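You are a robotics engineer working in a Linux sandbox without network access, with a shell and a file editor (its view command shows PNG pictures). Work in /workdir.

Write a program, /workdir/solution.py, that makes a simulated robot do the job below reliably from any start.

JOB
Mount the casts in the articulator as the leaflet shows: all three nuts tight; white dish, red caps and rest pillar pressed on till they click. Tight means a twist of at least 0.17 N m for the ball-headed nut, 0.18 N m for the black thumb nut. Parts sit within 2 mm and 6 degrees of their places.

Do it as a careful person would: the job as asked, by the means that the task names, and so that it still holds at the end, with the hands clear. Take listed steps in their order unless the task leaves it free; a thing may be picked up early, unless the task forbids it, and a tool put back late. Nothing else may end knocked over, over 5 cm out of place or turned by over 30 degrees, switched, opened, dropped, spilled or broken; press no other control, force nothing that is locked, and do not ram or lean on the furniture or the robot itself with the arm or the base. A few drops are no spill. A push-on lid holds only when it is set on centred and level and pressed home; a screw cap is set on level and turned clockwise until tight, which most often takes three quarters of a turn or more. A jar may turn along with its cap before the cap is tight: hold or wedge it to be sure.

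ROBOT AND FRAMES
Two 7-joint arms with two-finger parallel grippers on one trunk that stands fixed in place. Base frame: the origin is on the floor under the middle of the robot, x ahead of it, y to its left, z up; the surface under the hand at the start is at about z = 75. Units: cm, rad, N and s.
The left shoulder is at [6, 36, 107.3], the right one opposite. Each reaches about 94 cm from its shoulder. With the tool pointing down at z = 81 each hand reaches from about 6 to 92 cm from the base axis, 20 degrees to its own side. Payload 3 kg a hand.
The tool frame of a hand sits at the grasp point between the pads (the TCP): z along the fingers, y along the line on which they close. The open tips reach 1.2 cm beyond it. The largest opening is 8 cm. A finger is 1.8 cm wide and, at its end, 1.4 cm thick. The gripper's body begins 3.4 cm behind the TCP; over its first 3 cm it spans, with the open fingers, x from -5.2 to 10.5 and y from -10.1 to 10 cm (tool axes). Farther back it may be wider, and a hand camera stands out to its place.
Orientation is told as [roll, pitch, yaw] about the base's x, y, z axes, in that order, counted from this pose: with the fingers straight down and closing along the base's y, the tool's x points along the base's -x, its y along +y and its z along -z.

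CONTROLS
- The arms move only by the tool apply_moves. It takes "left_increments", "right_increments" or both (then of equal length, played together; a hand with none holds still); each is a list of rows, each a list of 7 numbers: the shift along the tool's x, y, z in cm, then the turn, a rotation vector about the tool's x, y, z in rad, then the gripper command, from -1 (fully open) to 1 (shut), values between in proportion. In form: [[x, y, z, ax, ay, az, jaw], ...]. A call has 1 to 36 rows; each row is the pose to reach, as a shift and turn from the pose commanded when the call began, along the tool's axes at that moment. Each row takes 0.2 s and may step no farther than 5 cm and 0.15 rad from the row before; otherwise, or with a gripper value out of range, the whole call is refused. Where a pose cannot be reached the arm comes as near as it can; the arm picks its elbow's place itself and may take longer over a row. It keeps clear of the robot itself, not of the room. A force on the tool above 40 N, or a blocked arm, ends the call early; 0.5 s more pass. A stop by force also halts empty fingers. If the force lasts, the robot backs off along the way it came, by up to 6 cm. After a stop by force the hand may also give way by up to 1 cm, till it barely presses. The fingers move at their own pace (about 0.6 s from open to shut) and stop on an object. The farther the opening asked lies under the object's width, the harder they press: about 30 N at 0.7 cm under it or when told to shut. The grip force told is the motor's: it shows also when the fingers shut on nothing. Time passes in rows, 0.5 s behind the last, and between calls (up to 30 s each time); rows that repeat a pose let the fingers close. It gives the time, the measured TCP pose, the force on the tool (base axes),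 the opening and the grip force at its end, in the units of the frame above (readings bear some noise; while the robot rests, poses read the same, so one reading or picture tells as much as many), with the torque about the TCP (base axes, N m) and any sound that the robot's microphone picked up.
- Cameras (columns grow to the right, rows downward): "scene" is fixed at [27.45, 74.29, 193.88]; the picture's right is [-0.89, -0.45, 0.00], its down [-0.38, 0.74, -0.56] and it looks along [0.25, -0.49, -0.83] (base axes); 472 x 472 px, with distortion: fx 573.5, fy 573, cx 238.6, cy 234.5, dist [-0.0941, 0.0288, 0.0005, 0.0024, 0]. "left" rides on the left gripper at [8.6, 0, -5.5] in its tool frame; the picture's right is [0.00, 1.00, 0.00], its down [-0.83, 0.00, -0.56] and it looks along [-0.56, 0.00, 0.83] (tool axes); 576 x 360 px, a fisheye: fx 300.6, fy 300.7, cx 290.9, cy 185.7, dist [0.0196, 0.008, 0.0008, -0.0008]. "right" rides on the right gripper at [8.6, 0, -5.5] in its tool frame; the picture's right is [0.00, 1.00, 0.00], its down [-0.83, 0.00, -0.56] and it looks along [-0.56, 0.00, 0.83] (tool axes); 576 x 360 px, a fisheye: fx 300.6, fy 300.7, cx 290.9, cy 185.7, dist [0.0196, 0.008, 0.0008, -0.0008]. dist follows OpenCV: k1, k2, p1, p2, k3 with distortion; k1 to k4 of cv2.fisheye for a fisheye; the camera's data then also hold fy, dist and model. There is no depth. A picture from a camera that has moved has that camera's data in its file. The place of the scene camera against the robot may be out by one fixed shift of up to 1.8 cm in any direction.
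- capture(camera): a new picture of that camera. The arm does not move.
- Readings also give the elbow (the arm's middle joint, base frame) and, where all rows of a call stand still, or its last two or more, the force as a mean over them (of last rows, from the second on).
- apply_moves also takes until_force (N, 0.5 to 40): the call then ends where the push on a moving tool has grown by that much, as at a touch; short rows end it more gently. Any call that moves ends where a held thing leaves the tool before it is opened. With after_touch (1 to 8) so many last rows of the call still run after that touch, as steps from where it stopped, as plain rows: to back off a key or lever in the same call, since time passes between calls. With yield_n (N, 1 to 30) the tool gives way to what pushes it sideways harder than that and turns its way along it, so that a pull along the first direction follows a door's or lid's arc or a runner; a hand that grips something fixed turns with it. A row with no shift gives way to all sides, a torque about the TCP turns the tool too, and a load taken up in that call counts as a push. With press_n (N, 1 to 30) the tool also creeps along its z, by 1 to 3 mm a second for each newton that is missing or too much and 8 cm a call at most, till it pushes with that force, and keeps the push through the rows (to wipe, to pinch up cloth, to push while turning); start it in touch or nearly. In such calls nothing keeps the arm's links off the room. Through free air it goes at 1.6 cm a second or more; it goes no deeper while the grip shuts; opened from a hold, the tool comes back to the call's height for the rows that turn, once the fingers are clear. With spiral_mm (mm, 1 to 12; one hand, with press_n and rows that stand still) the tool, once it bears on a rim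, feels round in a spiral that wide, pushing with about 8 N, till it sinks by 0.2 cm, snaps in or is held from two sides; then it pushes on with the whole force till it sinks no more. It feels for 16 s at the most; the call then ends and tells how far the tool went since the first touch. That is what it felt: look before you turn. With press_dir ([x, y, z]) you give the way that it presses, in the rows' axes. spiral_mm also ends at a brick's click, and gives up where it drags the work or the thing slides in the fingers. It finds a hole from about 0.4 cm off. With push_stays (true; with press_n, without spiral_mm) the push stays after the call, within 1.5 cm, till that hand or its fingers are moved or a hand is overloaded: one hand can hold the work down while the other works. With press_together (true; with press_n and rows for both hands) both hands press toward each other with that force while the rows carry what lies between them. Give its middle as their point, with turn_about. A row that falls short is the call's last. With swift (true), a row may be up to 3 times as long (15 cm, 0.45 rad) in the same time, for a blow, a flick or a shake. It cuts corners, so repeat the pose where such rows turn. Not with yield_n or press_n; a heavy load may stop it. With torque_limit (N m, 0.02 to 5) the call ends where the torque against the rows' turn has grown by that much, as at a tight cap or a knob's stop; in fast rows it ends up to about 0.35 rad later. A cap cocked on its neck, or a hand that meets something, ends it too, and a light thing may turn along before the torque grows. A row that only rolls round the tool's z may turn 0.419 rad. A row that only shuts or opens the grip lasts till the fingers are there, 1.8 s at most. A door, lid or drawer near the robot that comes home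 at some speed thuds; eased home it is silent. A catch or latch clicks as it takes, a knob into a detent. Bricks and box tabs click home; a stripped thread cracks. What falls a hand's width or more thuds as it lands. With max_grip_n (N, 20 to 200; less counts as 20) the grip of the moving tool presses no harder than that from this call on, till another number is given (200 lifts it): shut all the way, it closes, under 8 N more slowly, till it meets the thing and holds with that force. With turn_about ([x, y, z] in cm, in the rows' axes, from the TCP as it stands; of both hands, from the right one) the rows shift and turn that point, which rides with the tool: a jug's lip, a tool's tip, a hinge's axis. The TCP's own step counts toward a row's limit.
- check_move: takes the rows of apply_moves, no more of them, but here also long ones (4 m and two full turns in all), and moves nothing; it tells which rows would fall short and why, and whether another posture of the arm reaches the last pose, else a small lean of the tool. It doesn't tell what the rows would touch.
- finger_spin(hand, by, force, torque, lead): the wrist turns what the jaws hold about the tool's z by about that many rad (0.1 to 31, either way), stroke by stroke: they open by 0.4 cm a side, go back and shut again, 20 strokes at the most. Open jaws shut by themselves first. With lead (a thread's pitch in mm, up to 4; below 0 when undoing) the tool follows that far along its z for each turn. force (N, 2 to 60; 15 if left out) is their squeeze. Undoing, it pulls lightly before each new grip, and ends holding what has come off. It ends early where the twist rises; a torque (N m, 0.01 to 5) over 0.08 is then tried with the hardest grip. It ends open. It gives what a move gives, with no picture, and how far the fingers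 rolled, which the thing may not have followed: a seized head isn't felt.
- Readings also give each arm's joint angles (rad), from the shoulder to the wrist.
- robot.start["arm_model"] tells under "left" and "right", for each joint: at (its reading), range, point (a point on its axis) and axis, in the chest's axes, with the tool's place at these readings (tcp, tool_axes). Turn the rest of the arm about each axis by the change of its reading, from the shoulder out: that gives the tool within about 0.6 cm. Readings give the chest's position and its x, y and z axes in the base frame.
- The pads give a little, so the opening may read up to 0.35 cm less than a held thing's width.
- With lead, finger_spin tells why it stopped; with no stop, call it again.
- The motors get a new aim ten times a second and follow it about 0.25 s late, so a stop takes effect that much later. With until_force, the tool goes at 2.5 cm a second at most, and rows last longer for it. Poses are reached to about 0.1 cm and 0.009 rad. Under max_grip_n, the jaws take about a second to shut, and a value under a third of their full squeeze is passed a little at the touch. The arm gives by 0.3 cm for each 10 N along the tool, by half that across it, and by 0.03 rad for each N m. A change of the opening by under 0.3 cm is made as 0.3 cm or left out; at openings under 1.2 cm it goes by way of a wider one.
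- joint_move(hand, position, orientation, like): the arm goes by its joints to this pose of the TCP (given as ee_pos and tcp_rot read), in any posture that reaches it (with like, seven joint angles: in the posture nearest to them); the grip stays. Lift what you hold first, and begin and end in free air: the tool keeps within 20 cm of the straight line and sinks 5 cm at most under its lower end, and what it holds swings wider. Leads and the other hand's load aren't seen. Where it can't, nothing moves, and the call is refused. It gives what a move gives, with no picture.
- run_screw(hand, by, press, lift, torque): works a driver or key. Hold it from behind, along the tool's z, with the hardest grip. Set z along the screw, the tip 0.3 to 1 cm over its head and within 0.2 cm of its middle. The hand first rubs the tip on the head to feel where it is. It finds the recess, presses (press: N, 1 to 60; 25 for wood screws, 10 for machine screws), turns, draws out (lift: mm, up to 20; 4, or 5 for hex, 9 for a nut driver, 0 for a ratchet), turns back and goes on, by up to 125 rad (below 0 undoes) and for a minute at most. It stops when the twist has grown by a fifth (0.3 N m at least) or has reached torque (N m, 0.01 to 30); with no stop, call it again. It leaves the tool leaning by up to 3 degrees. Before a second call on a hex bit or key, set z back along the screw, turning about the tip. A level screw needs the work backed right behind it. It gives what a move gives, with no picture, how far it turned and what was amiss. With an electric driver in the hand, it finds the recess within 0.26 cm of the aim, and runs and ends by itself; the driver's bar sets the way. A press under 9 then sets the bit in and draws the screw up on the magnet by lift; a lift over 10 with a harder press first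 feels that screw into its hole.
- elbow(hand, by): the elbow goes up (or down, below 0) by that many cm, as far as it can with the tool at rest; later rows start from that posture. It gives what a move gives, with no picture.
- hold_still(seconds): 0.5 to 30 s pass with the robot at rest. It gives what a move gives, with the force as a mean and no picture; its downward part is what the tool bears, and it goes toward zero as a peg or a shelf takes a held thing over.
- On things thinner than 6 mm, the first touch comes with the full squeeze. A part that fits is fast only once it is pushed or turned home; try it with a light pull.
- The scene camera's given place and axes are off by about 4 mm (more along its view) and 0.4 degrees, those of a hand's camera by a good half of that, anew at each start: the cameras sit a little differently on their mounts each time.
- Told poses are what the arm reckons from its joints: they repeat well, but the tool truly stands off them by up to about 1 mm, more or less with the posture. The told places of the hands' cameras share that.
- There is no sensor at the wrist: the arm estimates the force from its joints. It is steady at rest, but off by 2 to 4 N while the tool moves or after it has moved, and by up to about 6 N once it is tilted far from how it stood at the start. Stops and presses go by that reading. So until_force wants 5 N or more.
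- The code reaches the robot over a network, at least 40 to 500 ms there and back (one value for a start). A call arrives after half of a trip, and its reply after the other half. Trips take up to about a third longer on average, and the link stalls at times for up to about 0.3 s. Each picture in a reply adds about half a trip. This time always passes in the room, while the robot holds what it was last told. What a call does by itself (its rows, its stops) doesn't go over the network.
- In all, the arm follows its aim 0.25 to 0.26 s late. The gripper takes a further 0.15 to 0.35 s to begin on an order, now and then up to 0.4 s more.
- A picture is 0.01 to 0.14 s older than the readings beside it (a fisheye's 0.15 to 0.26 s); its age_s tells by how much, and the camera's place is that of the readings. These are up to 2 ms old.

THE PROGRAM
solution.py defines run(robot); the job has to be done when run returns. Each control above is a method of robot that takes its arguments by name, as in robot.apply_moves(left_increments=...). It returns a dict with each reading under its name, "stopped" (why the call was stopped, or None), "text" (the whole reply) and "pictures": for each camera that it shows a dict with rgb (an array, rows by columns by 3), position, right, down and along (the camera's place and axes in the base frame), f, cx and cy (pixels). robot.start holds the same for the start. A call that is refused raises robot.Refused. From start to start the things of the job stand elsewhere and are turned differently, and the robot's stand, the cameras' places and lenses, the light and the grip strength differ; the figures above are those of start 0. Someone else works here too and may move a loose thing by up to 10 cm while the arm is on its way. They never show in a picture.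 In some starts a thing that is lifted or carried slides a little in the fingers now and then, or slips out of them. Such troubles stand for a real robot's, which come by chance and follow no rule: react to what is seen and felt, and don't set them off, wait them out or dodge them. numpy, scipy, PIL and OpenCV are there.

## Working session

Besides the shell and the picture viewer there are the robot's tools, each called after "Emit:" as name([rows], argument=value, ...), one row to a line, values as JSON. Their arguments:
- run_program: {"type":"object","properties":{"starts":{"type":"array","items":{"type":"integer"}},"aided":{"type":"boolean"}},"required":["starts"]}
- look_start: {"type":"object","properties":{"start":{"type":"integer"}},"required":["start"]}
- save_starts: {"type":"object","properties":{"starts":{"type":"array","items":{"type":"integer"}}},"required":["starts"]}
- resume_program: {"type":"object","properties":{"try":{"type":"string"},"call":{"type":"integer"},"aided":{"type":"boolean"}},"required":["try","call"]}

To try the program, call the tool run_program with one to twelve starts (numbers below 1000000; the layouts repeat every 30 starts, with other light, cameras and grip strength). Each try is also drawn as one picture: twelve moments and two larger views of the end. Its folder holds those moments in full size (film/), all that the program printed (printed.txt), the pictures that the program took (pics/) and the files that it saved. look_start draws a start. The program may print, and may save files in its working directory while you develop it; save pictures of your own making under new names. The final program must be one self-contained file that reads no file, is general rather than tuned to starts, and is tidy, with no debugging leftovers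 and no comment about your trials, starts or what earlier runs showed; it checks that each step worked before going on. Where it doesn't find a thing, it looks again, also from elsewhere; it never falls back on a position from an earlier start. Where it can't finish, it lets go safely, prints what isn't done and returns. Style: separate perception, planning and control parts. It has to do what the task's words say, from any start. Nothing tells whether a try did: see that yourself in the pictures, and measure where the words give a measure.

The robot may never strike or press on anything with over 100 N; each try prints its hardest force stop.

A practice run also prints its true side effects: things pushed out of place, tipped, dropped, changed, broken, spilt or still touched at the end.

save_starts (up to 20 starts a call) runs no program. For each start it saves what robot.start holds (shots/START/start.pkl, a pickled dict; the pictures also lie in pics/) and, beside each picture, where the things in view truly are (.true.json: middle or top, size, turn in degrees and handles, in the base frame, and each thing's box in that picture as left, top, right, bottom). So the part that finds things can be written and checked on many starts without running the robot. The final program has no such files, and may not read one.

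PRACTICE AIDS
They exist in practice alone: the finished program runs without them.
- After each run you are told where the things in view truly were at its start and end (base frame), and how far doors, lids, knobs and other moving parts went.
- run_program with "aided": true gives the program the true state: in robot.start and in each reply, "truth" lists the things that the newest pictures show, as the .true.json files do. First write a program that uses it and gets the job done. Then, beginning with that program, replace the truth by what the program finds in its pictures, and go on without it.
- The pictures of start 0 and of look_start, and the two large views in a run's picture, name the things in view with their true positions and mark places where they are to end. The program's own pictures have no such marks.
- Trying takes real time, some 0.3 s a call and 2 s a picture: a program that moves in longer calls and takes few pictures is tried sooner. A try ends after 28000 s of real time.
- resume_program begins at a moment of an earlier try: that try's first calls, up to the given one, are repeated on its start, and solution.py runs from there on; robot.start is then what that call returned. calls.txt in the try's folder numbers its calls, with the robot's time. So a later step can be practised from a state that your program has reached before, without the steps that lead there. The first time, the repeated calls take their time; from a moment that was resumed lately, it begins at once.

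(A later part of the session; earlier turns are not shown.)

```bash
cd /workdir; cat src/40_finder*
```

```text
# =============================================================================
# Perception: the parts
# =============================================================================

TRUSTED = 0.2       # the rating from which a part counts as seen
FITTING = 0.3       # the score from which a fit counts as right


def steadied(kind, pose):
    """The same pose of a round part, turned about its own axis so that its x is level."""
    if kind.reversible and pose[2, 2] < -0.1:
        pose = turned_about(pose, turn(np.pi * pose[:3, 0]), apply(pose, kind.shape.middle))
    if kind.symmetry or np.hypot(pose[2, 0], pose[2, 1]) < 1e-3:
        return pose
    return pose @ pose_at([0, 0, 0], about_z(np.arctan2(-pose[2, 0], pose[2, 1])))


def squared(pose, z):
    """The pose made upright, at this height."""
    return pose_at([*pose[:2, 3], z], about_z(yaw_of(pose)))


@dataclass(eq=False)
class Part:
    kind: Kind
    pose: np.ndarray
    rating: float = 0.0     # how well the pictures bear it out, from 0 to 1

    @property
    def middle(self):
        return apply(self.pose, self.kind.shape.middle)

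    @property
    def blocker(self):
        return self.kind.shape, self.pose

    @property
    def in_holder(self):
        return self.kind.slender and tilt_of(self.pose) < 0.5

    def update(self, found):
        """Takes over a new finding if that can be trusted, and tells whether it did."""
        if found is None or found.rating < TRUSTED:
            return False
        self.pose, self.rating = steadied(self.kind, found.pose), found.rating
        return True


def colour_agreement(kind, pose, pictures, masks):
    """How well the part's colours fill its outline in the pictures, and end with it."""
    shape = kind.shape
    paints = sorted(set(shape.paints))
    colours = {name for paint in paints for name in paint} - {'mirror'}
    filled, areas, spill = np.zeros(len(paints)), np.zeros(len(paints)), np.zeros(2)
    for picture, mask in zip(pictures, masks):
        eye = apply(inverse(pose), picture.eye)
        order = np.argsort([-abs(body[:, 2].mean() - eye[2]) for body in shape.bodies])
        polygons = [picture.outline(apply(pose, shape.bodies[k])) for k in order]
        if any(polygon is None for polygon in polygons):
            continue
        scale = picture.focal[0] / np.linalg.norm(eye - shape.middle)
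        corners = np.vstack(polygons)[:, 0]
        low = np.maximum(corners.min(0) - int(scale), 0)
        window = np.s_[low[1]:max(0, corners[:, 1].max() + int(scale)), low[0]:max(0, corners[:, 0].max() + int(scale))]
        seen = mask[window]
        if min(seen.shape) < 2:
            continue
        labels = np.zeros(seen.shape, np.uint8)
        for k, polygon in zip(order, polygons):
            cv2.fillConvexPoly(labels, polygon - low, 1 + paints.index(shape.paints[k]))
        for k, paint in enumerate(paints):
            if paint:
                inside = seen * cv2.erode(np.uint8(labels == k + 1), None)
                filled[k] += (inside * picture.share(paint, window)).sum()
                areas[k] += inside.sum()
        away = cv2.distanceTransform(np.uint8(labels == 0), cv2.DIST_L2, 3)
        around = seen * (away > 1.5 + 0.05 * scale) * (away < 2.5 + 0.4 * scale)
        spill += (around * picture.share(colours, window)).sum(), around.sum()
    return np.average(filled / (areas + 8), weights=np.sqrt(areas) + 1e-6) * (1 - spill[0] / (spill[1] + 10)) ** 2


def best_views(pictures, shape, pose, count):
    """The numbers of the pictures that show most of the shape, and largest."""
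    points = apply(pose, shape.filling[:40])
    worth = [p.sample(p.clear, p.project(points)).mean() ** 2 / np.linalg.norm(points[0] - p.eye) for p in pictures]
    return [k for k in np.argsort(worth)[::-1][:count] if worth[k] > 0.4 * max(worth)]


def yaws_of(kind, rest):
    """The turns about the vertical that have to be told apart for a part that lies like this."""
    symmetry = kind.symmetry if abs(rest[2, 2]) > 0.99 else 1
    count = int(np.clip(8 * kind.shape.radius, 16, 36)) // symmetry if symmetry else 1
    return np.arange(count) * 2 * np.pi / (count * max(symmetry, 1))


class Finder:
    """Looks for loose parts in a set of pictures, leaving out what is known to be something else."""

    def __init__(self, pictures, desk, known=(), around=None):
        self.pictures, self.desk = pictures, desk
        whole = (desk.front - 4, desk.right - 4), (desk.front + 66, desk.left + 4)
        self.bounds = whole if around is None else (around[:2] - 18, around[:2] + 18)
        self.known, self.views = [], {}
        self.masks = [picture.clear for picture in pictures]
        for part in known:
            self.take(part)

    def take(self, part):
        self.known.append(part)
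        self.masks = [p.without(mask, part.kind.shape.bodies, part.pose) for p, mask in zip(self.pictures, self.masks)]

    def placed(self, rest, place, yaw):
        return pose_at([*place[:2], self.desk.level(place)], about_z(yaw)) @ rest

    def guesses(self, kind, rest, count):
        """The places and turns at which the part's outline, seen from above, best fits its colours."""
        shape = kind.shape
        bodies = [apply(rest, body) for body, paint in zip(shape.bodies, shape.paints)
                  if rest[2, 2] < 0.9 or (paint and set(paint) <= set(kind.colours))]
        low, top = np.vstack(bodies)[:, 2].min(), np.vstack(bodies)[:, 2].max()
        z = round(2 * (TABLE_Z + 0.5 + top - min(0.4 * (top - low), 0.9))) / 2
        if z not in self.views:
            self.views[z] = PlanView(self.pictures, z, *self.bounds)
        view, yaws, scores = self.views[z], yaws_of(kind, rest), []
        share, seen = view.share(kind.colours, self.masks)
        for yaw in yaws:
            outlines = [(body @ about_z(yaw).T)[:, :2] for body in bodies]
            ring = view.stencil(outlines, 1.3) - view.stencil(outlines, 0.5)
            scores.append(view.mean_under(share, seen, view.stencil(outlines)) - view.mean_under(share, seen, ring, 0.2))
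        places = view.place(*np.indices(share.shape))
        score, yaw = np.max(scores, 0) * (self.desk.room(places) > 0.8), yaws[np.argmax(scores, 0)]
        found = []
        for _ in range(count):
            cell = np.unravel_index(score.argmax(), score.shape)
            if score[cell] < 0.12:
                break
            found.append(self.placed(rest, places[cell], yaw[cell]))
            score[np.linalg.norm(places - places[cell], axis=-1) < 0.6 * min(shape.radius, 5)] = 0
        return found

    def _views_of(self, kind, pose):
        chosen = best_views(self.pictures, kind.shape, pose, 3)
        return [self.pictures[k] for k in chosen], [self.masks[k] for k in chosen]

    def judge(self, kind, guess, lean=0.15):
        """The part that results when the guess is fitted to the pictures."""
        pictures, masks = self._views_of(kind, guess)
        part = Part(kind, guess)
        if not pictures:
            return part
        near = [other.blocker for other in self.known if np.linalg.norm(other.middle - part.middle) < 16]
        schedule = COARSE + FINE[1:] if np.linalg.norm(part.middle - pictures[0].eye) < 25 else SURVEY
        lean = min(lean, 0.015) if part.in_holder else lean
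        fit = fit_shape(kind.shape, guess, pictures, belief([1.0, 1.0, 0.3], [lean, lean, 0.3]), near, schedule, limit=200)
        middle = apply(fit.pose, kind.shape.middle)[None]
        if any(shape.solids.distance(apply(inverse(pose), middle))[0] < 0.2 for shape, pose in near):
            return part
        return Part(kind, fit.pose, fit.score * colour_agreement(kind, fit.pose, pictures, masks) * min(1.0, 2 * fit.seen))

    def likeliest(self, kind, poses, count):
        return sorted(poses, key=lambda pose: -colour_agreement(kind, pose, *self._views_of(kind, pose)))[:count]

    def variants(self, part, rests):
        """Other poses that the part might have at about its place."""
        kind, poses = part.kind, []
        for rest in rests:
            poses += self.likeliest(kind, [self.placed(rest, part.middle, yaw) for yaw in yaws_of(kind, rest)], 2)
        if kind.symmetry == 1:
            poses += self.likeliest(kind, [part.pose @ pose_at([0, 0, 0], about_z(yaw)) for yaw in yaws_of(kind, rests[0])], 3)
        if abs(self.desk.inside_mats(part.middle)) < kind.shape.radius and not kind.slender:
            lean = min(0.45, 0.7 / kind.shape.radius)
            poses += [turned_about(poses[0], turn([*axis, 0]), part.middle) for axis in circle(lean, sides=4)]
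        return poses

    def levelled(self, part):
        """The part lying quite flat, if it does so within what the pictures can tell, and not sunk into the desk."""
        for rest in part.kind.rests:
            side = part.pose[:3, :3] @ about_z(0 if part.kind.symmetry else np.arctan2(*part.pose[2, 1::-1])
                                                - np.arctan2(*rest[2, 1::-1]))
            up = side @ rest[2, :3]
            if np.arccos(min(up[2], 1)) < 0.1 / part.kind.shape.radius:
                part = self.judge(part.kind, turned_about(part.pose, turn_between(up, UP), part.middle), 0.003)
                break
        corners = apply(part.pose, part.kind.shape.corners)
        sunk = np.max(np.where(self.desk.inside_mats(corners) > 0.8, MAT_Z, TABLE_Z) - corners[:, 2])
        return Part(part.kind, shifted(part.pose, max(sunk, 0) * UP), part.rating)

    def find(self, kind, expected=None, thorough=False):
        """The best candidate for a part of this kind, or None."""
        rests = kind.rests if thorough or kind.shape.radius < 2.5 else kind.rests[:1]
        poses = [pose for rest in rests for pose in self.likeliest(kind, self.guesses(kind, rest, 12), 3)]
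        poses += [] if expected is None else [expected]
        if not poses:
            return None
        parts = sorted((self.judge(kind, pose) for pose in poses), key=lambda part: -part.rating)
        rivals = [part for part in parts if np.linalg.norm(part.middle - parts[0].middle) > 2
                  and part.rating > 0.5 * parts[0].rating]
        parts += [self.judge(kind, pose) for part in parts[:1] + rivals[:1] for pose in self.variants(part, rests)]
        return self.levelled(max(parts, key=lambda part: part.rating))


@dataclass
class Scene:
    """What is known of the desk and of all the parts."""
    desk: Desk
    frame: Part
    loose: list = field(default_factory=list)
    mounted: list = field(default_factory=list)     # parts, with their poses in the lower frame's axes
    holders: list = field(default_factory=list)     # poses of the holders of slender parts
    site: np.ndarray = None                         # where the lower frame is to stand

    def articulator(self):
        return [self.frame] + [Part(part.kind, self.frame.pose @ part.pose, 1.0) for part in self.mounted]

    def others(self, part=None):
        return [other for other in self.articulator() + self.loose if other is not part]

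    def assembly(self):
        """The lower frame with all that is mounted on it, as one shape."""
        shape = Shape().add(LOWER.shape, np.eye(4))
        for part in self.mounted:
            shape.add(part.kind.shape, part.pose)
        return shape

    def mount(self, part, place):
        self.loose.remove(part)
        self.mounted.append(Part(part.kind, place))

    def mounted_part(self, kind):
        return next(part for part in self.mounted if part.kind is kind)

    def seat_of(self, step):
        """The mounted part that guides this step's part; None for the lower frame."""
        seats = [part for part in self.mounted if part.kind is step.seat]
        return min(seats, key=lambda part: abs(part.pose[0, 3] - step.place[0]), default=None)

    def place_of(self, step):
        """Where this step's part belongs, in the lower frame's axes, as its seat truly stands."""
        seat = self.seat_of(step)
        if seat is None:
            return pose_at(step.place)
        meant = min((other.place for other in LEAFLET if other.kind is seat.kind), key=lambda p: abs(p[0] - step.place[0]))
        return pose_at([*apply(seat.pose, np.subtract(step.place, meant))[:2], step.place[2]])


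def find_scene(pictures):
    """The desk and all the parts as the pictures show them, or None. A part that doesn't show has the rating 0."""
    desk = find_desk(pictures)
    if desk is None:
        return None
    finder, parts = Finder(pictures, desk), []
    for kind in sorted([LOWER] + [step.kind for step in LEAFLET], key=lambda kind: -ConvexHull(kind.shape.corners).volume):
        parts.append(Part(kind, np.eye(4)))
        if parts[-1].update(finder.find(kind)):
            finder.take(parts[-1])
    return Scene(desk, parts[0], parts[1:], holders=[part.pose for part in parts if part.in_holder])


def fit_articulator(scene, pictures, guess):
    """The pose of the lower frame with all that is on it."""
    return fit_shape(scene.assembly(), guess, pictures, belief([0.5, 0.5, 0.08], [0.002, 0.002, 0.05]),
                     schedule=COARSE + FINE[1:], anchor=squared(guess, TABLE_Z), limit=800)


def find_articulator(scene, pictures):
    """The same, when it may stand anywhere near."""
    guesses = Finder(pictures, scene.desk, around=scene.frame.middle).guesses(LOWER, LOWER.rests[0], 3)
    guesses += [pose_at(guess[:3, 3], scene.frame.pose[:3, :3]) for guess in guesses] + [scene.frame.pose]
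    poses = [squared(shifted(guess, [x, y, 0]), TABLE_Z) for guess in guesses for x, y in [(0, 0), *circle(0.9, sides=4)]]
    return max((fit_articulator(scene, pictures, pose) for pose in poses), key=lambda fit: fit.score * min(1.0, 3 * fit.seen))


def fit_seat(scene, seat, pictures):
    """Where a mounted part stands within its play."""
    others = [(part.kind.shape, scene.frame.pose @ part.pose) for part in scene.mounted if part is not seat]
    return fit_shape(seat.kind.shape, scene.frame.pose @ seat.pose, pictures, belief([0.06, 0.06, 0.01], [0.002, 0.002, 0.02]),
                     [scene.frame.blocker, *others])


def fit_mounted(scene, step, place, pictures):
    """The fit of a part that has been put at this place, or has stuck over it; both are in the lower frame's axes."""
    blockers, prior = [part.blocker for part in scene.articulator()], belief([0.3, 0.3, 0.2], [0.05, 0.05, 0.1])
    home, *stuck = (fit_shape(step.kind.shape, scene.frame.pose @ shifted(place, lift * UP), pictures, prior, blockers,
                              COARSE + FINE[1:]) for lift in min(step.entry, 1.5) * np.array([0, 0.5, 1]))
    best = max(stuck, key=lambda fit: fit.score)
    fit = best if best.score > home.score + 0.04 else home
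    return replace(fit, pose=inverse(scene.frame.pose) @ fit.pose)


def offset_from(kind, fit, place):
    """How far the part's middle lies beside its place, and how far over it."""
    off = apply(fit.pose, kind.shape.middle) - apply(place, kind.shape.middle)
    return np.hypot(*off[:2]), off[2]


def sits_right(kind, fit, place):
    aside, height = offset_from(kind, fit, place)
    return fit.score > FITTING and aside < 0.33 and -0.45 < height < 0.27 and tilt_of(fit.pose) < 6 * DEG


def fit_held(kind, hold, picture):
    """The pose of a part in the fingers. It is taken to be `hold`, in the tool's axes, unless it has clearly slid."""
    tool = picture.tool
    snug = fit_shape(kind.shape, tool @ hold, [picture], belief([0.1, 0.04, 0.06], [0.015, 0.04, 0.03], tool[:3, :3]),
                     schedule=COARSE[1:] + FINE)
    slides = [pose_at([x, 0, z], about_y(pitch)) for (x, z), pitch in
              itertools.product(((0, 0), (0, 0.5), (0, -0.4), (0.5, 0), (-0.5, 0)), (0, -0.22, 0.22))]
    loose = belief([0.3, 0.04, 0.4], [0.015, 0.2, 0.03], tool[:3, :3])
    slid = max((fit_shape(kind.shape, tool @ slide @ hold, [picture], loose, schedule=COARSE + FINE[1:], anchor=tool @ hold,
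                          limit=200) for slide in slides), key=lambda fit: fit.score)
    return slid if slid.score > snug.score + 0.1 else snug
```

```bash
cd /workdir; cat src/50_kin*
```

```text
# =============================================================================
# Planning: what an arm reaches, and where its hand has room
# =============================================================================

class Kinematics:
    """An arm's joints, and the elbow-up posture in which it reaches a pose."""

    FLANGE, WRIST_OFFSET = 21.0, 8.8    # from the TCP back to the wrist's level, and from there aside to the wrist
    STRETCH = (22.5, 70.3)              # usable distances from shoulder to wrist

    def __init__(self, start, name):
        model = start['arm_model'][name]
        chest = pose_at(start['chest position'], np.array(start['chest axes']).T)
        self.side = 1 if name == 'left' else -1
        self.home = np.array(model['at'])
        self.limits = np.array(model['range'])
        self.pivots = apply(chest, model['point'])
        self.axes = unit(np.array(model['axis']) @ chest[:3, :3].T)
        self.tool = chest @ pose_at(model['tcp'], Rotation.from_matrix(np.array(model['tool_axes']).T).as_matrix())
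        self.shoulder = self.pivots[0]

    def forward(self, joints):
        """The tool's pose, and a point and the direction of each joint's axis."""
        spins = turn(self.axes * (joints - self.home)[:, None])
        axes, shift = np.eye(3), np.zeros(3)
        pivots, directions = np.empty((7, 3)), np.empty((7, 3))
        for k in range(7):
            pivots[k], directions[k] = axes @ self.pivots[k] + shift, axes @ self.axes[k]
            axes = axes @ spins[k]
            shift = pivots[k] - axes @ self.pivots[k]
        return pose_at(shift, axes) @ self.tool, pivots, directions

    def estimate(self, tools):
        """For many poses at once: about how far the arm stretches, and the angle of its last joint."""
        along = tools[..., :3, 2]
        behind = tools[..., :3, 3] - self.FLANGE * along - self.shoulder
        forearm = unit(behind * [1, 1, 0]) - 0.4 * UP
        aside = unit(forearm - (forearm * along).sum(-1, keepdims=True) * along)
        twist = self.side * np.arctan2(-(aside * tools[..., :3, 1]).sum(-1), -(aside * tools[..., :3, 0]).sum(-1))
        middle = self.limits[6].mean()
        return np.linalg.norm(behind - self.WRIST_OFFSET * aside, axis=-1), middle + wrap(twist - middle)

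    def strain(self, tools):
        """How awkward each pose is for the arm; infinite where it is out of reach."""
        stretch, twist = self.estimate(tools)
        spare = np.minimum(twist - self.limits[6, 0], self.limits[6, 1] - twist)
        strain = (np.maximum(stretch - 65, 0) / 3) ** 2 + (np.maximum(28 - stretch, 0) / 4) ** 2 + np.maximum(0.8 - spare, 0)
        reached = ((stretch > self.STRETCH[0] - 3) & (stretch < self.STRETCH[1]) & (spare > 0.15)
                   & (self.side * tools[..., 1, 3] > -21))
        return np.where(reached, strain, np.inf)

    def eased(self, pose):
        """The pose, moved toward the shoulder or away from it where the arm would be overstretched or cramped."""
        stretch = self.estimate(pose)[0]
        outward = unit((apply(pose, [0, 0, -self.FLANGE]) - self.shoulder) * [1, 1, 0])
        return shifted(pose, (np.clip(stretch, *self.STRETCH) - stretch) * outward)

    def _error(self, joints, pose):
        """How far the tool is from the pose, and how each joint moves it."""
        tool, pivots, directions = self.forward(joints)
        error = np.concatenate([(pose[:3, 3] - tool[:3, 3]) / 40, turn_of(pose[:3, :3] @ tool[:3, :3].T)])
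        return error, np.hstack([np.cross(directions, tool[:3, 3] - pivots) / 40, directions]).T

    def drift(self, joints, poses):
        """The joint angles through which the arm goes when it follows the poses: it moves its joints as little as it can."""
        path, last = [joints], self.forward(joints)[0]
        for pose in poses:
            distance, angle = gap_between(last, pose)
            count = int(max(distance / 3, angle / 0.15)) + 1
            for k in range(count):
                error, jacobian = self._error(path[-1], blend(last, pose, (k + 1) / count))
                path.append(path[-1] + jacobian.T @ np.linalg.solve(jacobian @ jacobian.T + 1e-4 * np.eye(6), error))
            last = pose

    def swing(self, joints, way, count):
        """Postures, a small step apart, in which the elbow swings round one way while the tool stays where it is."""
        pose, path, direction = self.forward(joints)[0], [joints], None
        for _ in range(count):
            error, jacobian = self._error(path[-1], pose)
            free = np.linalg.svd(jacobian)[2][-1]
            direction = free * np.sign(way * free[2] if direction is None else free @ direction)
            path.append(path[-1] + 0.15 * direction + np.linalg.pinv(jacobian) @ error)
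        return path[1:]

    def posture(self, pose):
        """Joint angles for the pose, well inside their ranges and with the elbow up, or None."""
        behind = apply(pose, [0, 0, -self.FLANGE]) - self.shoulder
        joints = np.array([-self.side * np.arctan2(behind[1], behind[0]), 0.4, 0.0, 2.0, 0.0, 0.7, self.estimate(pose)[1]])
        stiffness = np.diag([1e-4, 1e-4, 2e-2, 1e-4, 2e-3, 1e-4, 1e-4])
        for _ in range(40):
            error, jacobian = self._error(joints, pose)
            if np.linalg.norm(error) < 3e-3:
                return joints
            step = np.linalg.solve(jacobian.T @ jacobian + stiffness, jacobian.T @ error)
            joints += step * min(1.0, 0.6 / np.abs(step).max())
            joints = np.clip(joints, np.maximum(self.limits[:, 0] + 0.1, [-9, -9, -0.5, 0.7, -1.6, -9, -9]),
                             np.minimum(self.limits[:, 1] - [0.1, 0.1, 0.1, 0.03, 0.1, 0.1, 0.1], [9, 9, 0.5, 9, 1.6, 9, 9]))
        return None


@lru_cache(64)
def hand_model(opening):
    """The fingers and the rest of the hand as solids, and points on both with the room that each needs."""
    def box(x, y, z):
        return np.array(list(itertools.product(x, y, z)))
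    fingers = finger_bodies(opening)
    rest = [box((-2.3, 2.3), (-10.1, 10.1), (-3.5, -10)), box((-5.2, -2), (-1.8, 1.8), (-4.3, -8.2)),
            np.vstack([box((7.8, 10.6), (-2, 2), (-4.9, -8.5)), box((2, 3), (-2, 2), (-8, -11))]),
            np.vstack([at_height(circle(radius, sides=8), z) for radius, z in ((4.8, -10), (7.0, -15), (7.0, -28))])]
    points = np.vstack([body + share * (np.roll(body, 1, 0) - body) for body in fingers + rest for share in (0, 0.5)])
    return Solids(fingers), Solids(rest), points, np.where(points[:, 2] > -3.4, 0.08, 0.45)


class Obstacles:
    """The desk, and points on everything that stands on it, each with the room to be left round it."""

    def __init__(self, desk, clouds):
        self.desk = desk
        self.points = np.vstack([np.zeros((0, 3))] + [points for points, _ in clouds])
        self.slack = np.concatenate([[]] + [np.full(len(points), slack) for points, slack in clouds])

    def admit(self, tool, opening, margin=0.0, load=None):
        """Whether the hand, and the shape that it holds at a pose in the tool's axes, touch nothing."""
        fingers, rest, points, room = hand_model(round(float(opening), 1))
        if (self.desk.furniture.distance(apply(tool, points)) - room).min() < margin:
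            return False
        local = apply(inverse(tool), self.points)
        near = (np.abs(local[:, :2]).max(1) < 12.5 + margin) & (local[:, 2] < 2 + margin)
        low = near & (np.abs(local[:, 0]) < 2 + margin)
        high = near & (local[:, 2] < margin - 2)
        if low.any() and (fingers.distance(local[low]) - self.slack[low]).min() < margin:
            return False
        if high.any() and (rest.distance(local[high]) - self.slack[high]).min() < margin + 0.3:
            return False
        return load is None or self.admit_part(load[0], tool @ load[1], margin)

    def admit_part(self, shape, pose, margin):
        if self.desk.furniture.distance(apply(pose, shape.corners)).min() < margin:
            return False
        local = apply(inverse(pose), self.points)
        near = np.linalg.norm(local - shape.middle, axis=1) < shape.radius + margin + 1
        return not near.any() or (shape.solids.distance(local[near]) - self.slack[near]).min() > margin

    def admit_descent(self, tool, opening):
        """Whether the hand can come down to the pose, and leave it upward."""
        return all(self.admit(raised(tool, lift), opening) for lift in (0, 1.3, 2.6, 4, 6))

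    def admit_arm(self, kinematics, tool):
        """Whether the arm reaches the pose with its elbow and wrist clear of the wall."""
        joints = kinematics.posture(tool)
        return joints is not None and kinematics.forward(joints)[1][3:6, 1].min() > self.desk.right + 10

    def off_wall(self, tool):
        """The pose, moved away from the wall where the hand would come too near to it."""
        lowest = apply(tool, hand_model(8.0)[2])[:, 1].min()
        return shifted(tool, [0, max(0.0, self.desk.right + 2.5 - lowest), 0])

    def trouble(self, kinematics, path):
        """How near a path of joint angles comes to the wall, the trunk and the joints' ends, and how askew it ends."""
        pivots = np.array([kinematics.forward(joints)[1] for joints in path])
        elbow, wrist = pivots[:, 3], pivots[:, 5]
        wall = np.maximum(self.desk.right + np.maximum(15.5 - elbow[:, 1], 10 - wrist[:, 1]), 0)
        trunk = np.maximum(26 - np.hypot(elbow[:, 0], elbow[:, 1]), 0)
        spare = np.minimum(path - kinematics.limits[:, 0], kinematics.limits[:, 1] - path)[:, [0, 1, 2, 4, 5, 6]].min(1)
        reach = unit(wrist[-1] - kinematics.shoulder)
        upper_arm = elbow[-1] - kinematics.shoulder
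        askew = np.arctan2(upper_arm @ unit(np.cross(UP, reach)), upper_arm @ unit(UP - reach[2] * reach))
        return (2 * wall.max() + 0.5 * trunk.max() + 10 * max(0.2 - spare.min(), 0) + (askew / 0.4) ** 2
                + max(abs(path[-1, 2]) - 0.8, 0))


def better_posture(kinematics, joints, poses, obstacles):
    """Postures through which the elbow should swing before the arm follows the poses; none if all is well."""
    best = (obstacles.trouble(kinematics, kinematics.drift(joints, poses)[1:]) - 1.2, [])
    for way in (-1, 1) if best[0] > 0 else ():
        swing = kinematics.swing(joints, way, 24)
        for k in range(1, len(swing), 2):
            path = np.vstack([swing[1:k + 1], kinematics.drift(swing[k], poses)])
            trouble = obstacles.trouble(kinematics, path) + 0.02 * k
            if trouble < best[0]:
                best = (trouble, swing[k::-4][::-1])
            elif trouble > best[0] + 6:
                break
    return best[1]


def raised(tool, lift):
    """The tool moved upward within the plane of its pads."""
    return shifted(tool, lift * unit(UP - tool[2, 1] * tool[:3, 1]))


def sweep_to(kinematics, start, twist, goal):
    """Poses on the straight way from the start, with the last joint at `twist`, to the goal, turning as that joint can."""
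    spin = yaw_of(goal[:3, :3] @ start[:3, :3].T)
    wanted = kinematics.side * (kinematics.estimate(goal)[1] - twist)
    spin += 2 * np.pi * np.round((wanted - spin) / (2 * np.pi))
    unspun = pose_at(goal[:3, 3], about_z(-spin) @ goal[:3, :3])
    distance, lean = gap_between(start, unspun)
    shares = np.linspace(0, 1, int(max(distance / 2.5, (abs(spin) + lean) / 0.13)) + 2)
    return [pose_at(pose[:3, 3], about_z(share * spin) @ pose[:3, :3])
            for share, pose in zip(shares, (blend(start, unspun, share) for share in shares))]


def route(kinematics, start, twist, goal, obstacles, opening, load=None):
    """That way, led round the wall and over the obstacles: a load as low as is safe, an empty hand with more to spare."""
    poses = sweep_to(kinematics, start, twist, goal)
    poses[1:-1] = [obstacles.off_wall(kinematics.eased(pose)) for pose in poses[1:-1]]

    def lift_at(pose):
        inland = min(np.linalg.norm((pose - end)[:2, 3]) for end in (start, goal))
        depths = {0.0, min(inland // 4, 0.0 if load else 3.0)}
        return next((lift for lift in range(36)
                     if all(obstacles.admit(shifted(pose, UP * (lift - depth)), opening, 0.7, load) for depth in depths)), 0)
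    lifts = [lift_at(pose) for pose in poses]
    heights = ndimage.maximum_filter1d([pose[2, 3] + lift if lift else 0.0 for pose, lift in zip(poses, lifts)], 3)
    heights = np.minimum(np.maximum.accumulate(heights), np.maximum.accumulate(heights[::-1])[::-1])
    return [shifted(pose, UP * max(0, z - pose[2, 3])) for pose, z in zip(poses, heights)] + [goal]
```

```bash
cd /workdir; cat src/55_plan*
```

```text
# =============================================================================
# Planning: grasps, and the moves that bring a part to its place
# =============================================================================

HOLDER = Shape().body(rectangle(1.1, 1.1), 0, 2.8)
RELEASE_SPARE = 0.9         # how far the fingers open to let go
FIRST_TURN = 3.5            # rad by which a nut is turned before it is let go for the first time
EASY = 7.0                  # a way that costs more is worth a stop on the table


def obstacles_of(scene, without=None):
    clouds = [(apply(part.pose, part.kind.shape.skin), 0.4 if part in scene.loose else 0.08) for part in scene.others(without)]
    return Obstacles(scene.desk, clouds + [(apply(pose, HOLDER.skin), 0.1) for pose in scene.holders])


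@dataclass
class Grasps:
    """Many grasps of one kind of part: the tool's poses in the part's axes, how they come about, how poor each hold is."""
    tools: np.ndarray
    widths: np.ndarray
    pitches: np.ndarray
    bearings: np.ndarray
    costs: np.ndarray


PAD_POINTS = ((0, 0.3), (0, 0.6), (0, 0.8), (0, 0.92), (0.3, 0.7), (-0.3, 0.7), (0.5, 0.92), (-0.5, 0.92))
PITCHES = np.arange(-24, 24) * 7.5 * DEG
YAWS = np.arange(24) * 15 * DEG


@lru_cache(None)
def grasps_of(kind):
    rows = []
    for rank, grip in enumerate(kind.grips):
        for pitch, (x, z) in itertools.product(PITCHES, PAD_POINTS):
            tool = tool_pose([0, 0, 0], np.pi / 2, pitch) @ pose_at([-x, 0, -z])
            for bearing in grip.bearings or YAWS:
                cost = 0.5 * rank + z + 4 * abs(x)
                rows.append((pose_at(grip.point, about_z(bearing)) @ tool, grip.width, pitch, bearing, cost))
    return Grasps(*map(np.array, zip(*rows)))


def fits_in_hand(kind, grasp, width):
    """Whether the hand touches the part with its pads alone."""
    fingers, rest, _, _ = hand_model(round(width + 0.5, 1))
    local = apply(inverse(grasp), kind.shape.skin)
    return fingers.distance(local).min() > 0 and rest.distance(local).min() > 0.3


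def effort(arm, tools):
    """How much each tool pose is to be avoided, for its slant and for the arm's sake."""
    roll, lean = np.arcsin(np.abs(tools[..., 2, 1]).clip(0, 1)), np.arccos((-tools[..., 2, 2]).clip(-1, 1))
    corners = np.array([[0, 0, 1.2], [10.6, 0, -4.9], [-5.2, 0, -4.3], [0, 10.1, -3.5], [0, -10.1, -3.5]])
    heights = tools[..., 2, :3] @ corners.T + tools[..., 2, 3, None]
    heights[..., 0] -= 0.9 * np.abs(tools[..., 2, 0])
    cost = (lean / (25 * DEG)) ** 2 + (roll / (8 * DEG)) ** 2 + arm.kinematics.strain(tools)
    return np.where((lean < 56 * DEG) & (heights.min(-1) > TABLE_Z), cost, np.inf)


def equivalents(kind, pose):
    """All the poses in which the part looks and fits the same."""
    yaws = np.arange(kind.symmetry) * 2 * np.pi / kind.symmetry if kind.symmetry else YAWS
    return np.array([pose @ pose_at([0, 0, 0], about_z(yaw)) for yaw in yaws])


@lru_cache(None)
def outcomes(kind, bearing):
    """For each tilt at which the part may be let go: the tilt at which it comes to rest, and the risk on the way."""
    ends, count = kind.settling(bearing), len(TILTS)
    risks = np.full(count, np.inf)
    for k, end in enumerate(ends):
        fall = abs(wrap(TILTS[k] - TILTS[end]))
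        doubt = int(max(3, 0.6 * fall / TILT_STEP))
        if end >= 0 and fall < 40 * DEG and ends[k - doubt] == ends[(k + doubt) % count] == end:
            risks[k] = (fall / (8 * DEG)) ** 2
    return wrap(TILTS[ends]), risks


def free_spots(scene, part):
    """Plain, level places with room for the part and a hand, and how much each is to be avoided."""
    desk, size = scene.desk, min(part.kind.shape.radius, 7.5)
    spots = np.stack(np.meshgrid(np.arange(desk.front, desk.front + 45, 1.5), np.arange(desk.right + 14, desk.left, 1.5)), -1)
    spots = spots[(desk.room(spots) > size + 4) & (np.abs(desk.inside_mats(spots)) > size + 1.2)]
    things = [apply(other.pose, other.kind.shape.skin[::3]) for other in scene.others(part)]
    things += [apply(pose, HOLDER.corners) for pose in scene.holders]
    gap = KDTree(np.vstack(things)[:, :2]).query(spots)[0] - size
    plain = KDTree(desk.rough).query(spots)[0] - size
    away = KDTree(apply(scene.site, LOWER.shape.skin)[:, :2]).query(spots)[0] - size
    costs = (0.6 * np.maximum(6 - gap, 0) + 3 * np.maximum(1.5 - plain, 0) + 0.6 * np.maximum(11 - away, 0)
             + 0.03 * np.linalg.norm(spots - part.middle[:2], axis=1) + 0.03 * away)
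    usable = (gap > 2.5) & (away > 5)
    return spots[usable], costs[usable]


@dataclass
class Move:
    """One arm takes a part by a grasp and brings it to a target."""
    arm: object
    grasp: np.ndarray           # the tool's pose in the part's axes
    width: float
    opening: float              # with which the fingers come down
    target: np.ndarray          # the part's pose when it is let go
    settled: np.ndarray = None  # its pose after that, if this is only a stop on the way


class Planner:
    """Chooses how to move one part: straight to its place if a grasp allows that, else to where one will."""

    def __init__(self, arms, scene, part, shunned=()):
        self.arms, self.scene, self.part, self.kind, self.shunned = arms, scene, part, part.kind, shunned
        self.grasps = grasps_of(part.kind)
        self.obstacles = obstacles_of(scene, without=part)
        self.known = {}

    def pick_costs(self, arm):
        tools = self.part.pose @ self.grasps.tools
        costs = self.grasps.costs + effort(arm, tools) + 0.3 * arm.parked
        for name, axes in self.shunned:
            costs += 4.0 * (name == arm.name) * (np.abs(np.einsum('nij,ij->nj', tools[:, :3, :3], axes)).min(1) > 0.95)
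        return costs

    def feasible(self, arm, tool, opening):
        key = (arm.name, round(opening, 1), tool[:3].round(2).tobytes())
            self.known[key] = self.obstacles.admit_descent(tool, opening) and self.obstacles.admit_arm(arm.kinematics, tool)

    def pick_opening(self, arm, number):
        """The widest opening with which this grasp can be taken, or None."""
        key = (arm.name, number)
            grasp, width = self.grasps.tools[number], self.grasps.widths[number]
            openings, tool = [min(8.0, width + spare) for spare in (1.8, 1.2, 0.7)], self.part.pose @ grasp
            good = self.feasible(arm, tool, openings[-1]) and fits_in_hand(self.kind, grasp, width)
            self.known[key] = next(o for o in openings if self.feasible(arm, tool, o)) if good else None

    def move_for(self, arm, number, target, settled=None):
        grasp, width, opening = self.grasps.tools[number], self.grasps.widths[number], self.pick_opening(arm, number)
        if opening and self.feasible(arm, target @ grasp, min(8.0, width + RELEASE_SPARE)):
            return Move(arm, grasp, width, opening, target, settled)
        return None

    def cheapest_first(self, costs, limit=np.inf):
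        """Goes through the arms' tables of costs together, and yields an arm and a place in its table."""
        table = np.array(costs)
        for flat in np.argsort(table, axis=None)[:(table < limit).sum()]:
            k, *index = np.unravel_index(flat, table.shape)
            yield self.arms[k], *index

    def can_pick(self):
        options = self.cheapest_first([self.pick_costs(arm) for arm in self.arms], EASY)
        return any(self.pick_opening(arm, number) for arm, number in options)

    def direct(self, place, screwed=False, limit=np.inf):
        """The easiest move straight to the place. A part that is screwed is held along its axis."""
        goals, costs = equivalents(self.kind, place), []
        numbers = np.flatnonzero(self.grasps.tools[:, 2, 2] < (-0.999 if screwed else -0.55))
        tools = goals[:, None] @ self.grasps.tools[numbers]
        for arm in self.arms:
            if screwed:
                low, high = arm.kinematics.limits[6]
                twist = arm.kinematics.estimate(tools)[1] - arm.side * FIRST_TURN / 2
                turned = 4 * np.maximum(np.abs(twist - (low + high) / 2) - 0.6, 0)
            else:
                turned = 0.8 * (1 + tools[..., :3, 0] @ self.scene.frame.pose[:3, 1])
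            costs.append(self.pick_costs(arm)[numbers] + 2 * effort(arm, tools) + turned)
        moves = (self.move_for(arm, numbers[k], goals[goal]) for arm, goal, k in self.cheapest_first(costs, limit))
        return next(filter(None, moves), None)

    def stopover(self):
        """The easiest move to a free spot on which the part comes to rest upright, or from which it can be turned upright."""
        grasps, kind = self.grasps, self.kind
        pitches = PITCHES[np.abs(PITCHES) < 56 * DEG]
        tilts = np.round((pitches[:, None] - grasps.pitches) / TILT_STEP).astype(int) % len(TILTS)
        rests, risks = np.zeros(tilts.shape), np.zeros(tilts.shape)
        for bearing in np.unique(grasps.bearings):
            same = grasps.bearings == bearing
            rests[:, same], risks[:, same] = (table[tilts[:, same]] for table in outcomes(kind, bearing))
        tipped = np.abs(rests)
        left = np.where(tipped > 0.5, 0, np.inf) if kind.slender else np.where(tipped < 0.1, 0, 4 + 7 * tipped)
        shared = (pitches[:, None] / (25 * DEG)) ** 2 + risks + left
        spots, hopeless = free_spots(self.scene, self.part), set()
        for arm, row, number in self.cheapest_first([self.pick_costs(arm) + shared for arm in self.arms]):
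            sort = (arm.name, row, tilts[row, number], grasps.costs[number])
            if sort not in hopeless and self.pick_opening(arm, number):
                released, settled = (kind.laid(tilt, grasps.bearings[number])
                                     for tilt in (TILTS[tilts[row, number]], rests[row, number]))
                moves = (self.move_for(arm, number, spot @ released, spot @ settled)
                         for spot in self.landings(arm, number, released, settled, *spots))
                move = next(filter(None, moves), None)
                if move:
                    return move
                hopeless.add(sort)
        return None

    def landings(self, arm, number, released, settled, spots, spot_costs):
        """The best spots and turns for setting the part down with this grasp."""
        grasp, yaws = self.grasps.tools[number], YAWS[::2]
        costs = spot_costs + 2 * effort(arm, np.array([tool_pose([x, y, MAT_Z + 2]) for x, y in spots]))
        best = np.argsort(costs)[:60:4]
        poses = np.array([pose_at([*spot, self.scene.desk.level(spot)], about_z(yaw)) for spot in spots[best] for yaw in yaws])
        tools = poses @ released @ grasp
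        twisting = arm.kinematics.estimate(tools)[1] - arm.kinematics.estimate(self.part.pose @ grasp)[1]
        costs = np.repeat(costs[best], len(yaws)) + effort(arm, tools) + 0.2 * np.abs(twisting)
        if self.kind.symmetry == 1:
            costs += 1 - (poses @ settled)[:, :3, 1] @ self.scene.site[:3, 1]
        if abs(settled[2, 2]) < 0.9 and not self.kind.slender:
            righting = poses @ tool_pose(1.6 * UP, np.arctan2(settled[1, 2], settled[0, 2]), 45 * DEG)
            costs += effort(arm, righting) + [4.0 * (not self.obstacles.admit(tool, 3.0, 0.3)) for tool in righting]
        return poses[np.argsort(costs)[:min(12, np.isfinite(costs).sum())]]

    def toward(self, place, screwed, stops):
        """The next move toward the place, after so many stops on the way; or None."""
        limit = np.inf if self.kind.slender else EASY * (1 + 0.3 * stops)
        return self.direct(place, screwed, limit) or self.stopover() or self.direct(place, screwed)


def part_that_blocks(arms, scene, part, plan):
    """A loose part without which the plan for this part would succeed, or None."""
    for other in sorted(scene.loose, key=lambda other: np.linalg.norm(other.middle - part.middle))[:4]:
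        without = replace(scene, loose=[each for each in scene.loose if each is not other])
        if other is not part and not other.in_holder and plan(Planner(arms, without, part)):
            return other
    return None


def crowding(parts, pose):
    """Those of the parts that lie too near to a lower frame at this pose."""
    outline = Solids([body * [1, 1, 100] - 50 * UP for body in LOWER.shape.bodies[:2]])
    return [part for part in parts if outline.distance(apply(inverse(pose) @ part.pose, part.kind.shape.corners)).min() < 2.6]


def choose_site(arms, scene):
    """Where the lower frame should stand for both arms to work on it: where it is, if that will do."""
    desk, now = scene.desk, scene.frame.pose
    xs, ys = np.arange(desk.front + 10, max(now[0, 3], 50), 1.0), np.arange(-16, 17, 1.0)
    yaws = {yaw_of(now), -np.pi / 2} if abs(wrap(yaw_of(now) + np.pi / 2)) < 0.6 else {-np.pi / 2}
    sites = [now] + [pose_at([x, y, TABLE_Z], about_z(yaw)) for x, y, yaw in itertools.product(xs, ys, yaws)]
    probes = [pose_at(place, about_z(np.pi / 2) @ DOWN) for place in ((-HINGE_X, HINGE_Y, 12), (HINGE_X, HINGE_Y, 12), (0, NOSE_Y, 4))]
    costs = sum(arm.kinematics.strain(np.array(sites) @ probe) for arm in arms for probe in probes)
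    costs = costs + [0.1 * gap_between(site, now)[0] + 2.0 * (site is not now) for site in sites]
    best = (np.inf, now)
    for k in np.argsort(costs)[:np.isfinite(costs).sum()]:
        if costs[k] >= best[0]:
            break
        outline = apply(sites[k], LOWER.shape.corners[:24])
        if sites[k] is now or (desk.inside_mats(outline).max() < -1.2 and desk.room(outline).min() > 2.5):
            best = min(best, (costs[k] + 1.5 * len(crowding(scene.loose, sites[k])), sites[k]), key=lambda option: option[0])
    return best[1]


def part_in_the_way(arms, scene):
    """A loose part that lies on the frame's site, or so near that the growing articulator would shut it in; or None."""
    crowded = crowding(scene.loose, scene.site)
    if scene.site is not scene.frame.pose:
        crowded += crowding(scene.loose, scene.frame.pose)
    for part in scene.loose:
        if part not in crowded and np.linalg.norm(part.middle - scene.site[:3, 3]) < 20:
            last = max(k for k, step in enumerate(LEAFLET) if step.kind is part.kind)
            built = [Part(step.kind, pose_at(step.place)) for step in LEAFLET[:last]]
            if not Planner(arms, Scene(scene.desk, Part(LOWER, scene.site), [part], built), part).can_pick():
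                crowded.append(part)
    return min((part for part in crowded if not part.in_holder), key=lambda part: -part.kind.shape.radius, default=None)


def sight_lines(arm, point, distance):
    """Tool poses from which the hand's camera sees the point from this distance, and the slant of each sight."""
    poses, slants = [], []
    for yaw, pitch, slant in itertools.product(YAWS, np.array([-30, -15, 0, 15, 30, 45]) * DEG, (-0.2, 0.0, 0.15)):
        tool = tool_pose([0, 0, 0], yaw, pitch)
        poses.append(shifted(tool, point - apply(tool @ arm.mount, distance * np.array([0, np.sin(slant), np.cos(slant)]))))
        slants.append(slant)
    return np.array(poses), np.array(slants)


def viewpoints(arm, scene, part, last, farther=0.0):
    """Two tool poses that show the part from different sides; the second one is turned much like `last`."""
    shape = part.kind.shape
    point = apply(part.pose, [0, 0, shape.corners[:, 2].max() - 2.5]) if part.in_holder else part.middle
    poses, slants = sight_lines(arm, point, 12.5 + farther + (2.0 if part.in_holder else shape.radius))
    sights = unit((poses @ arm.mount)[:, :3, 3] - point)
    base = 0.6 * effort(arm, poses) + 3 * np.abs(slants) + 30 * (sights[:, 2] - 0.83) ** 2
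    twists = arm.kinematics.estimate(poses)[1]
    obstacles, chosen = obstacles_of(scene), []
    screens = [other for other in scene.others(part) if np.linalg.norm(other.middle - point) < 22]
    probes = apply(part.pose, shape.filling[:20])
    for _ in range(2):
        costs = base + 1.5 * np.abs(twists - arm.kinematics.estimate(poses[chosen[-1]] if chosen else last)[1])
        for k in chosen:
            costs = costs + 15 * np.maximum(0.62 - np.linalg.norm(sights - sights[k], axis=1), 0)
        best = (np.inf, None)
        for k in np.argsort(costs)[:np.isfinite(costs).sum()]:
            if costs[k] >= best[0]:
                break
            if obstacles.admit(poses[k], 8.0, 0.8) and obstacles.admit_arm(arm.kinematics, poses[k]):
                eye = (poses[k] @ arm.mount)[:3, 3]
                hidden = sum(other.kind.shape.solids.hide(apply(inverse(other.pose), probes), apply(inverse(other.pose), eye)).mean()
                             for other in screens)
                best = min(best, (costs[k] + 10 * hidden, k))
        if best[1] is not None:
            chosen.append(best[1])
    return [poses[k] for k in chosen[::-1]]
```

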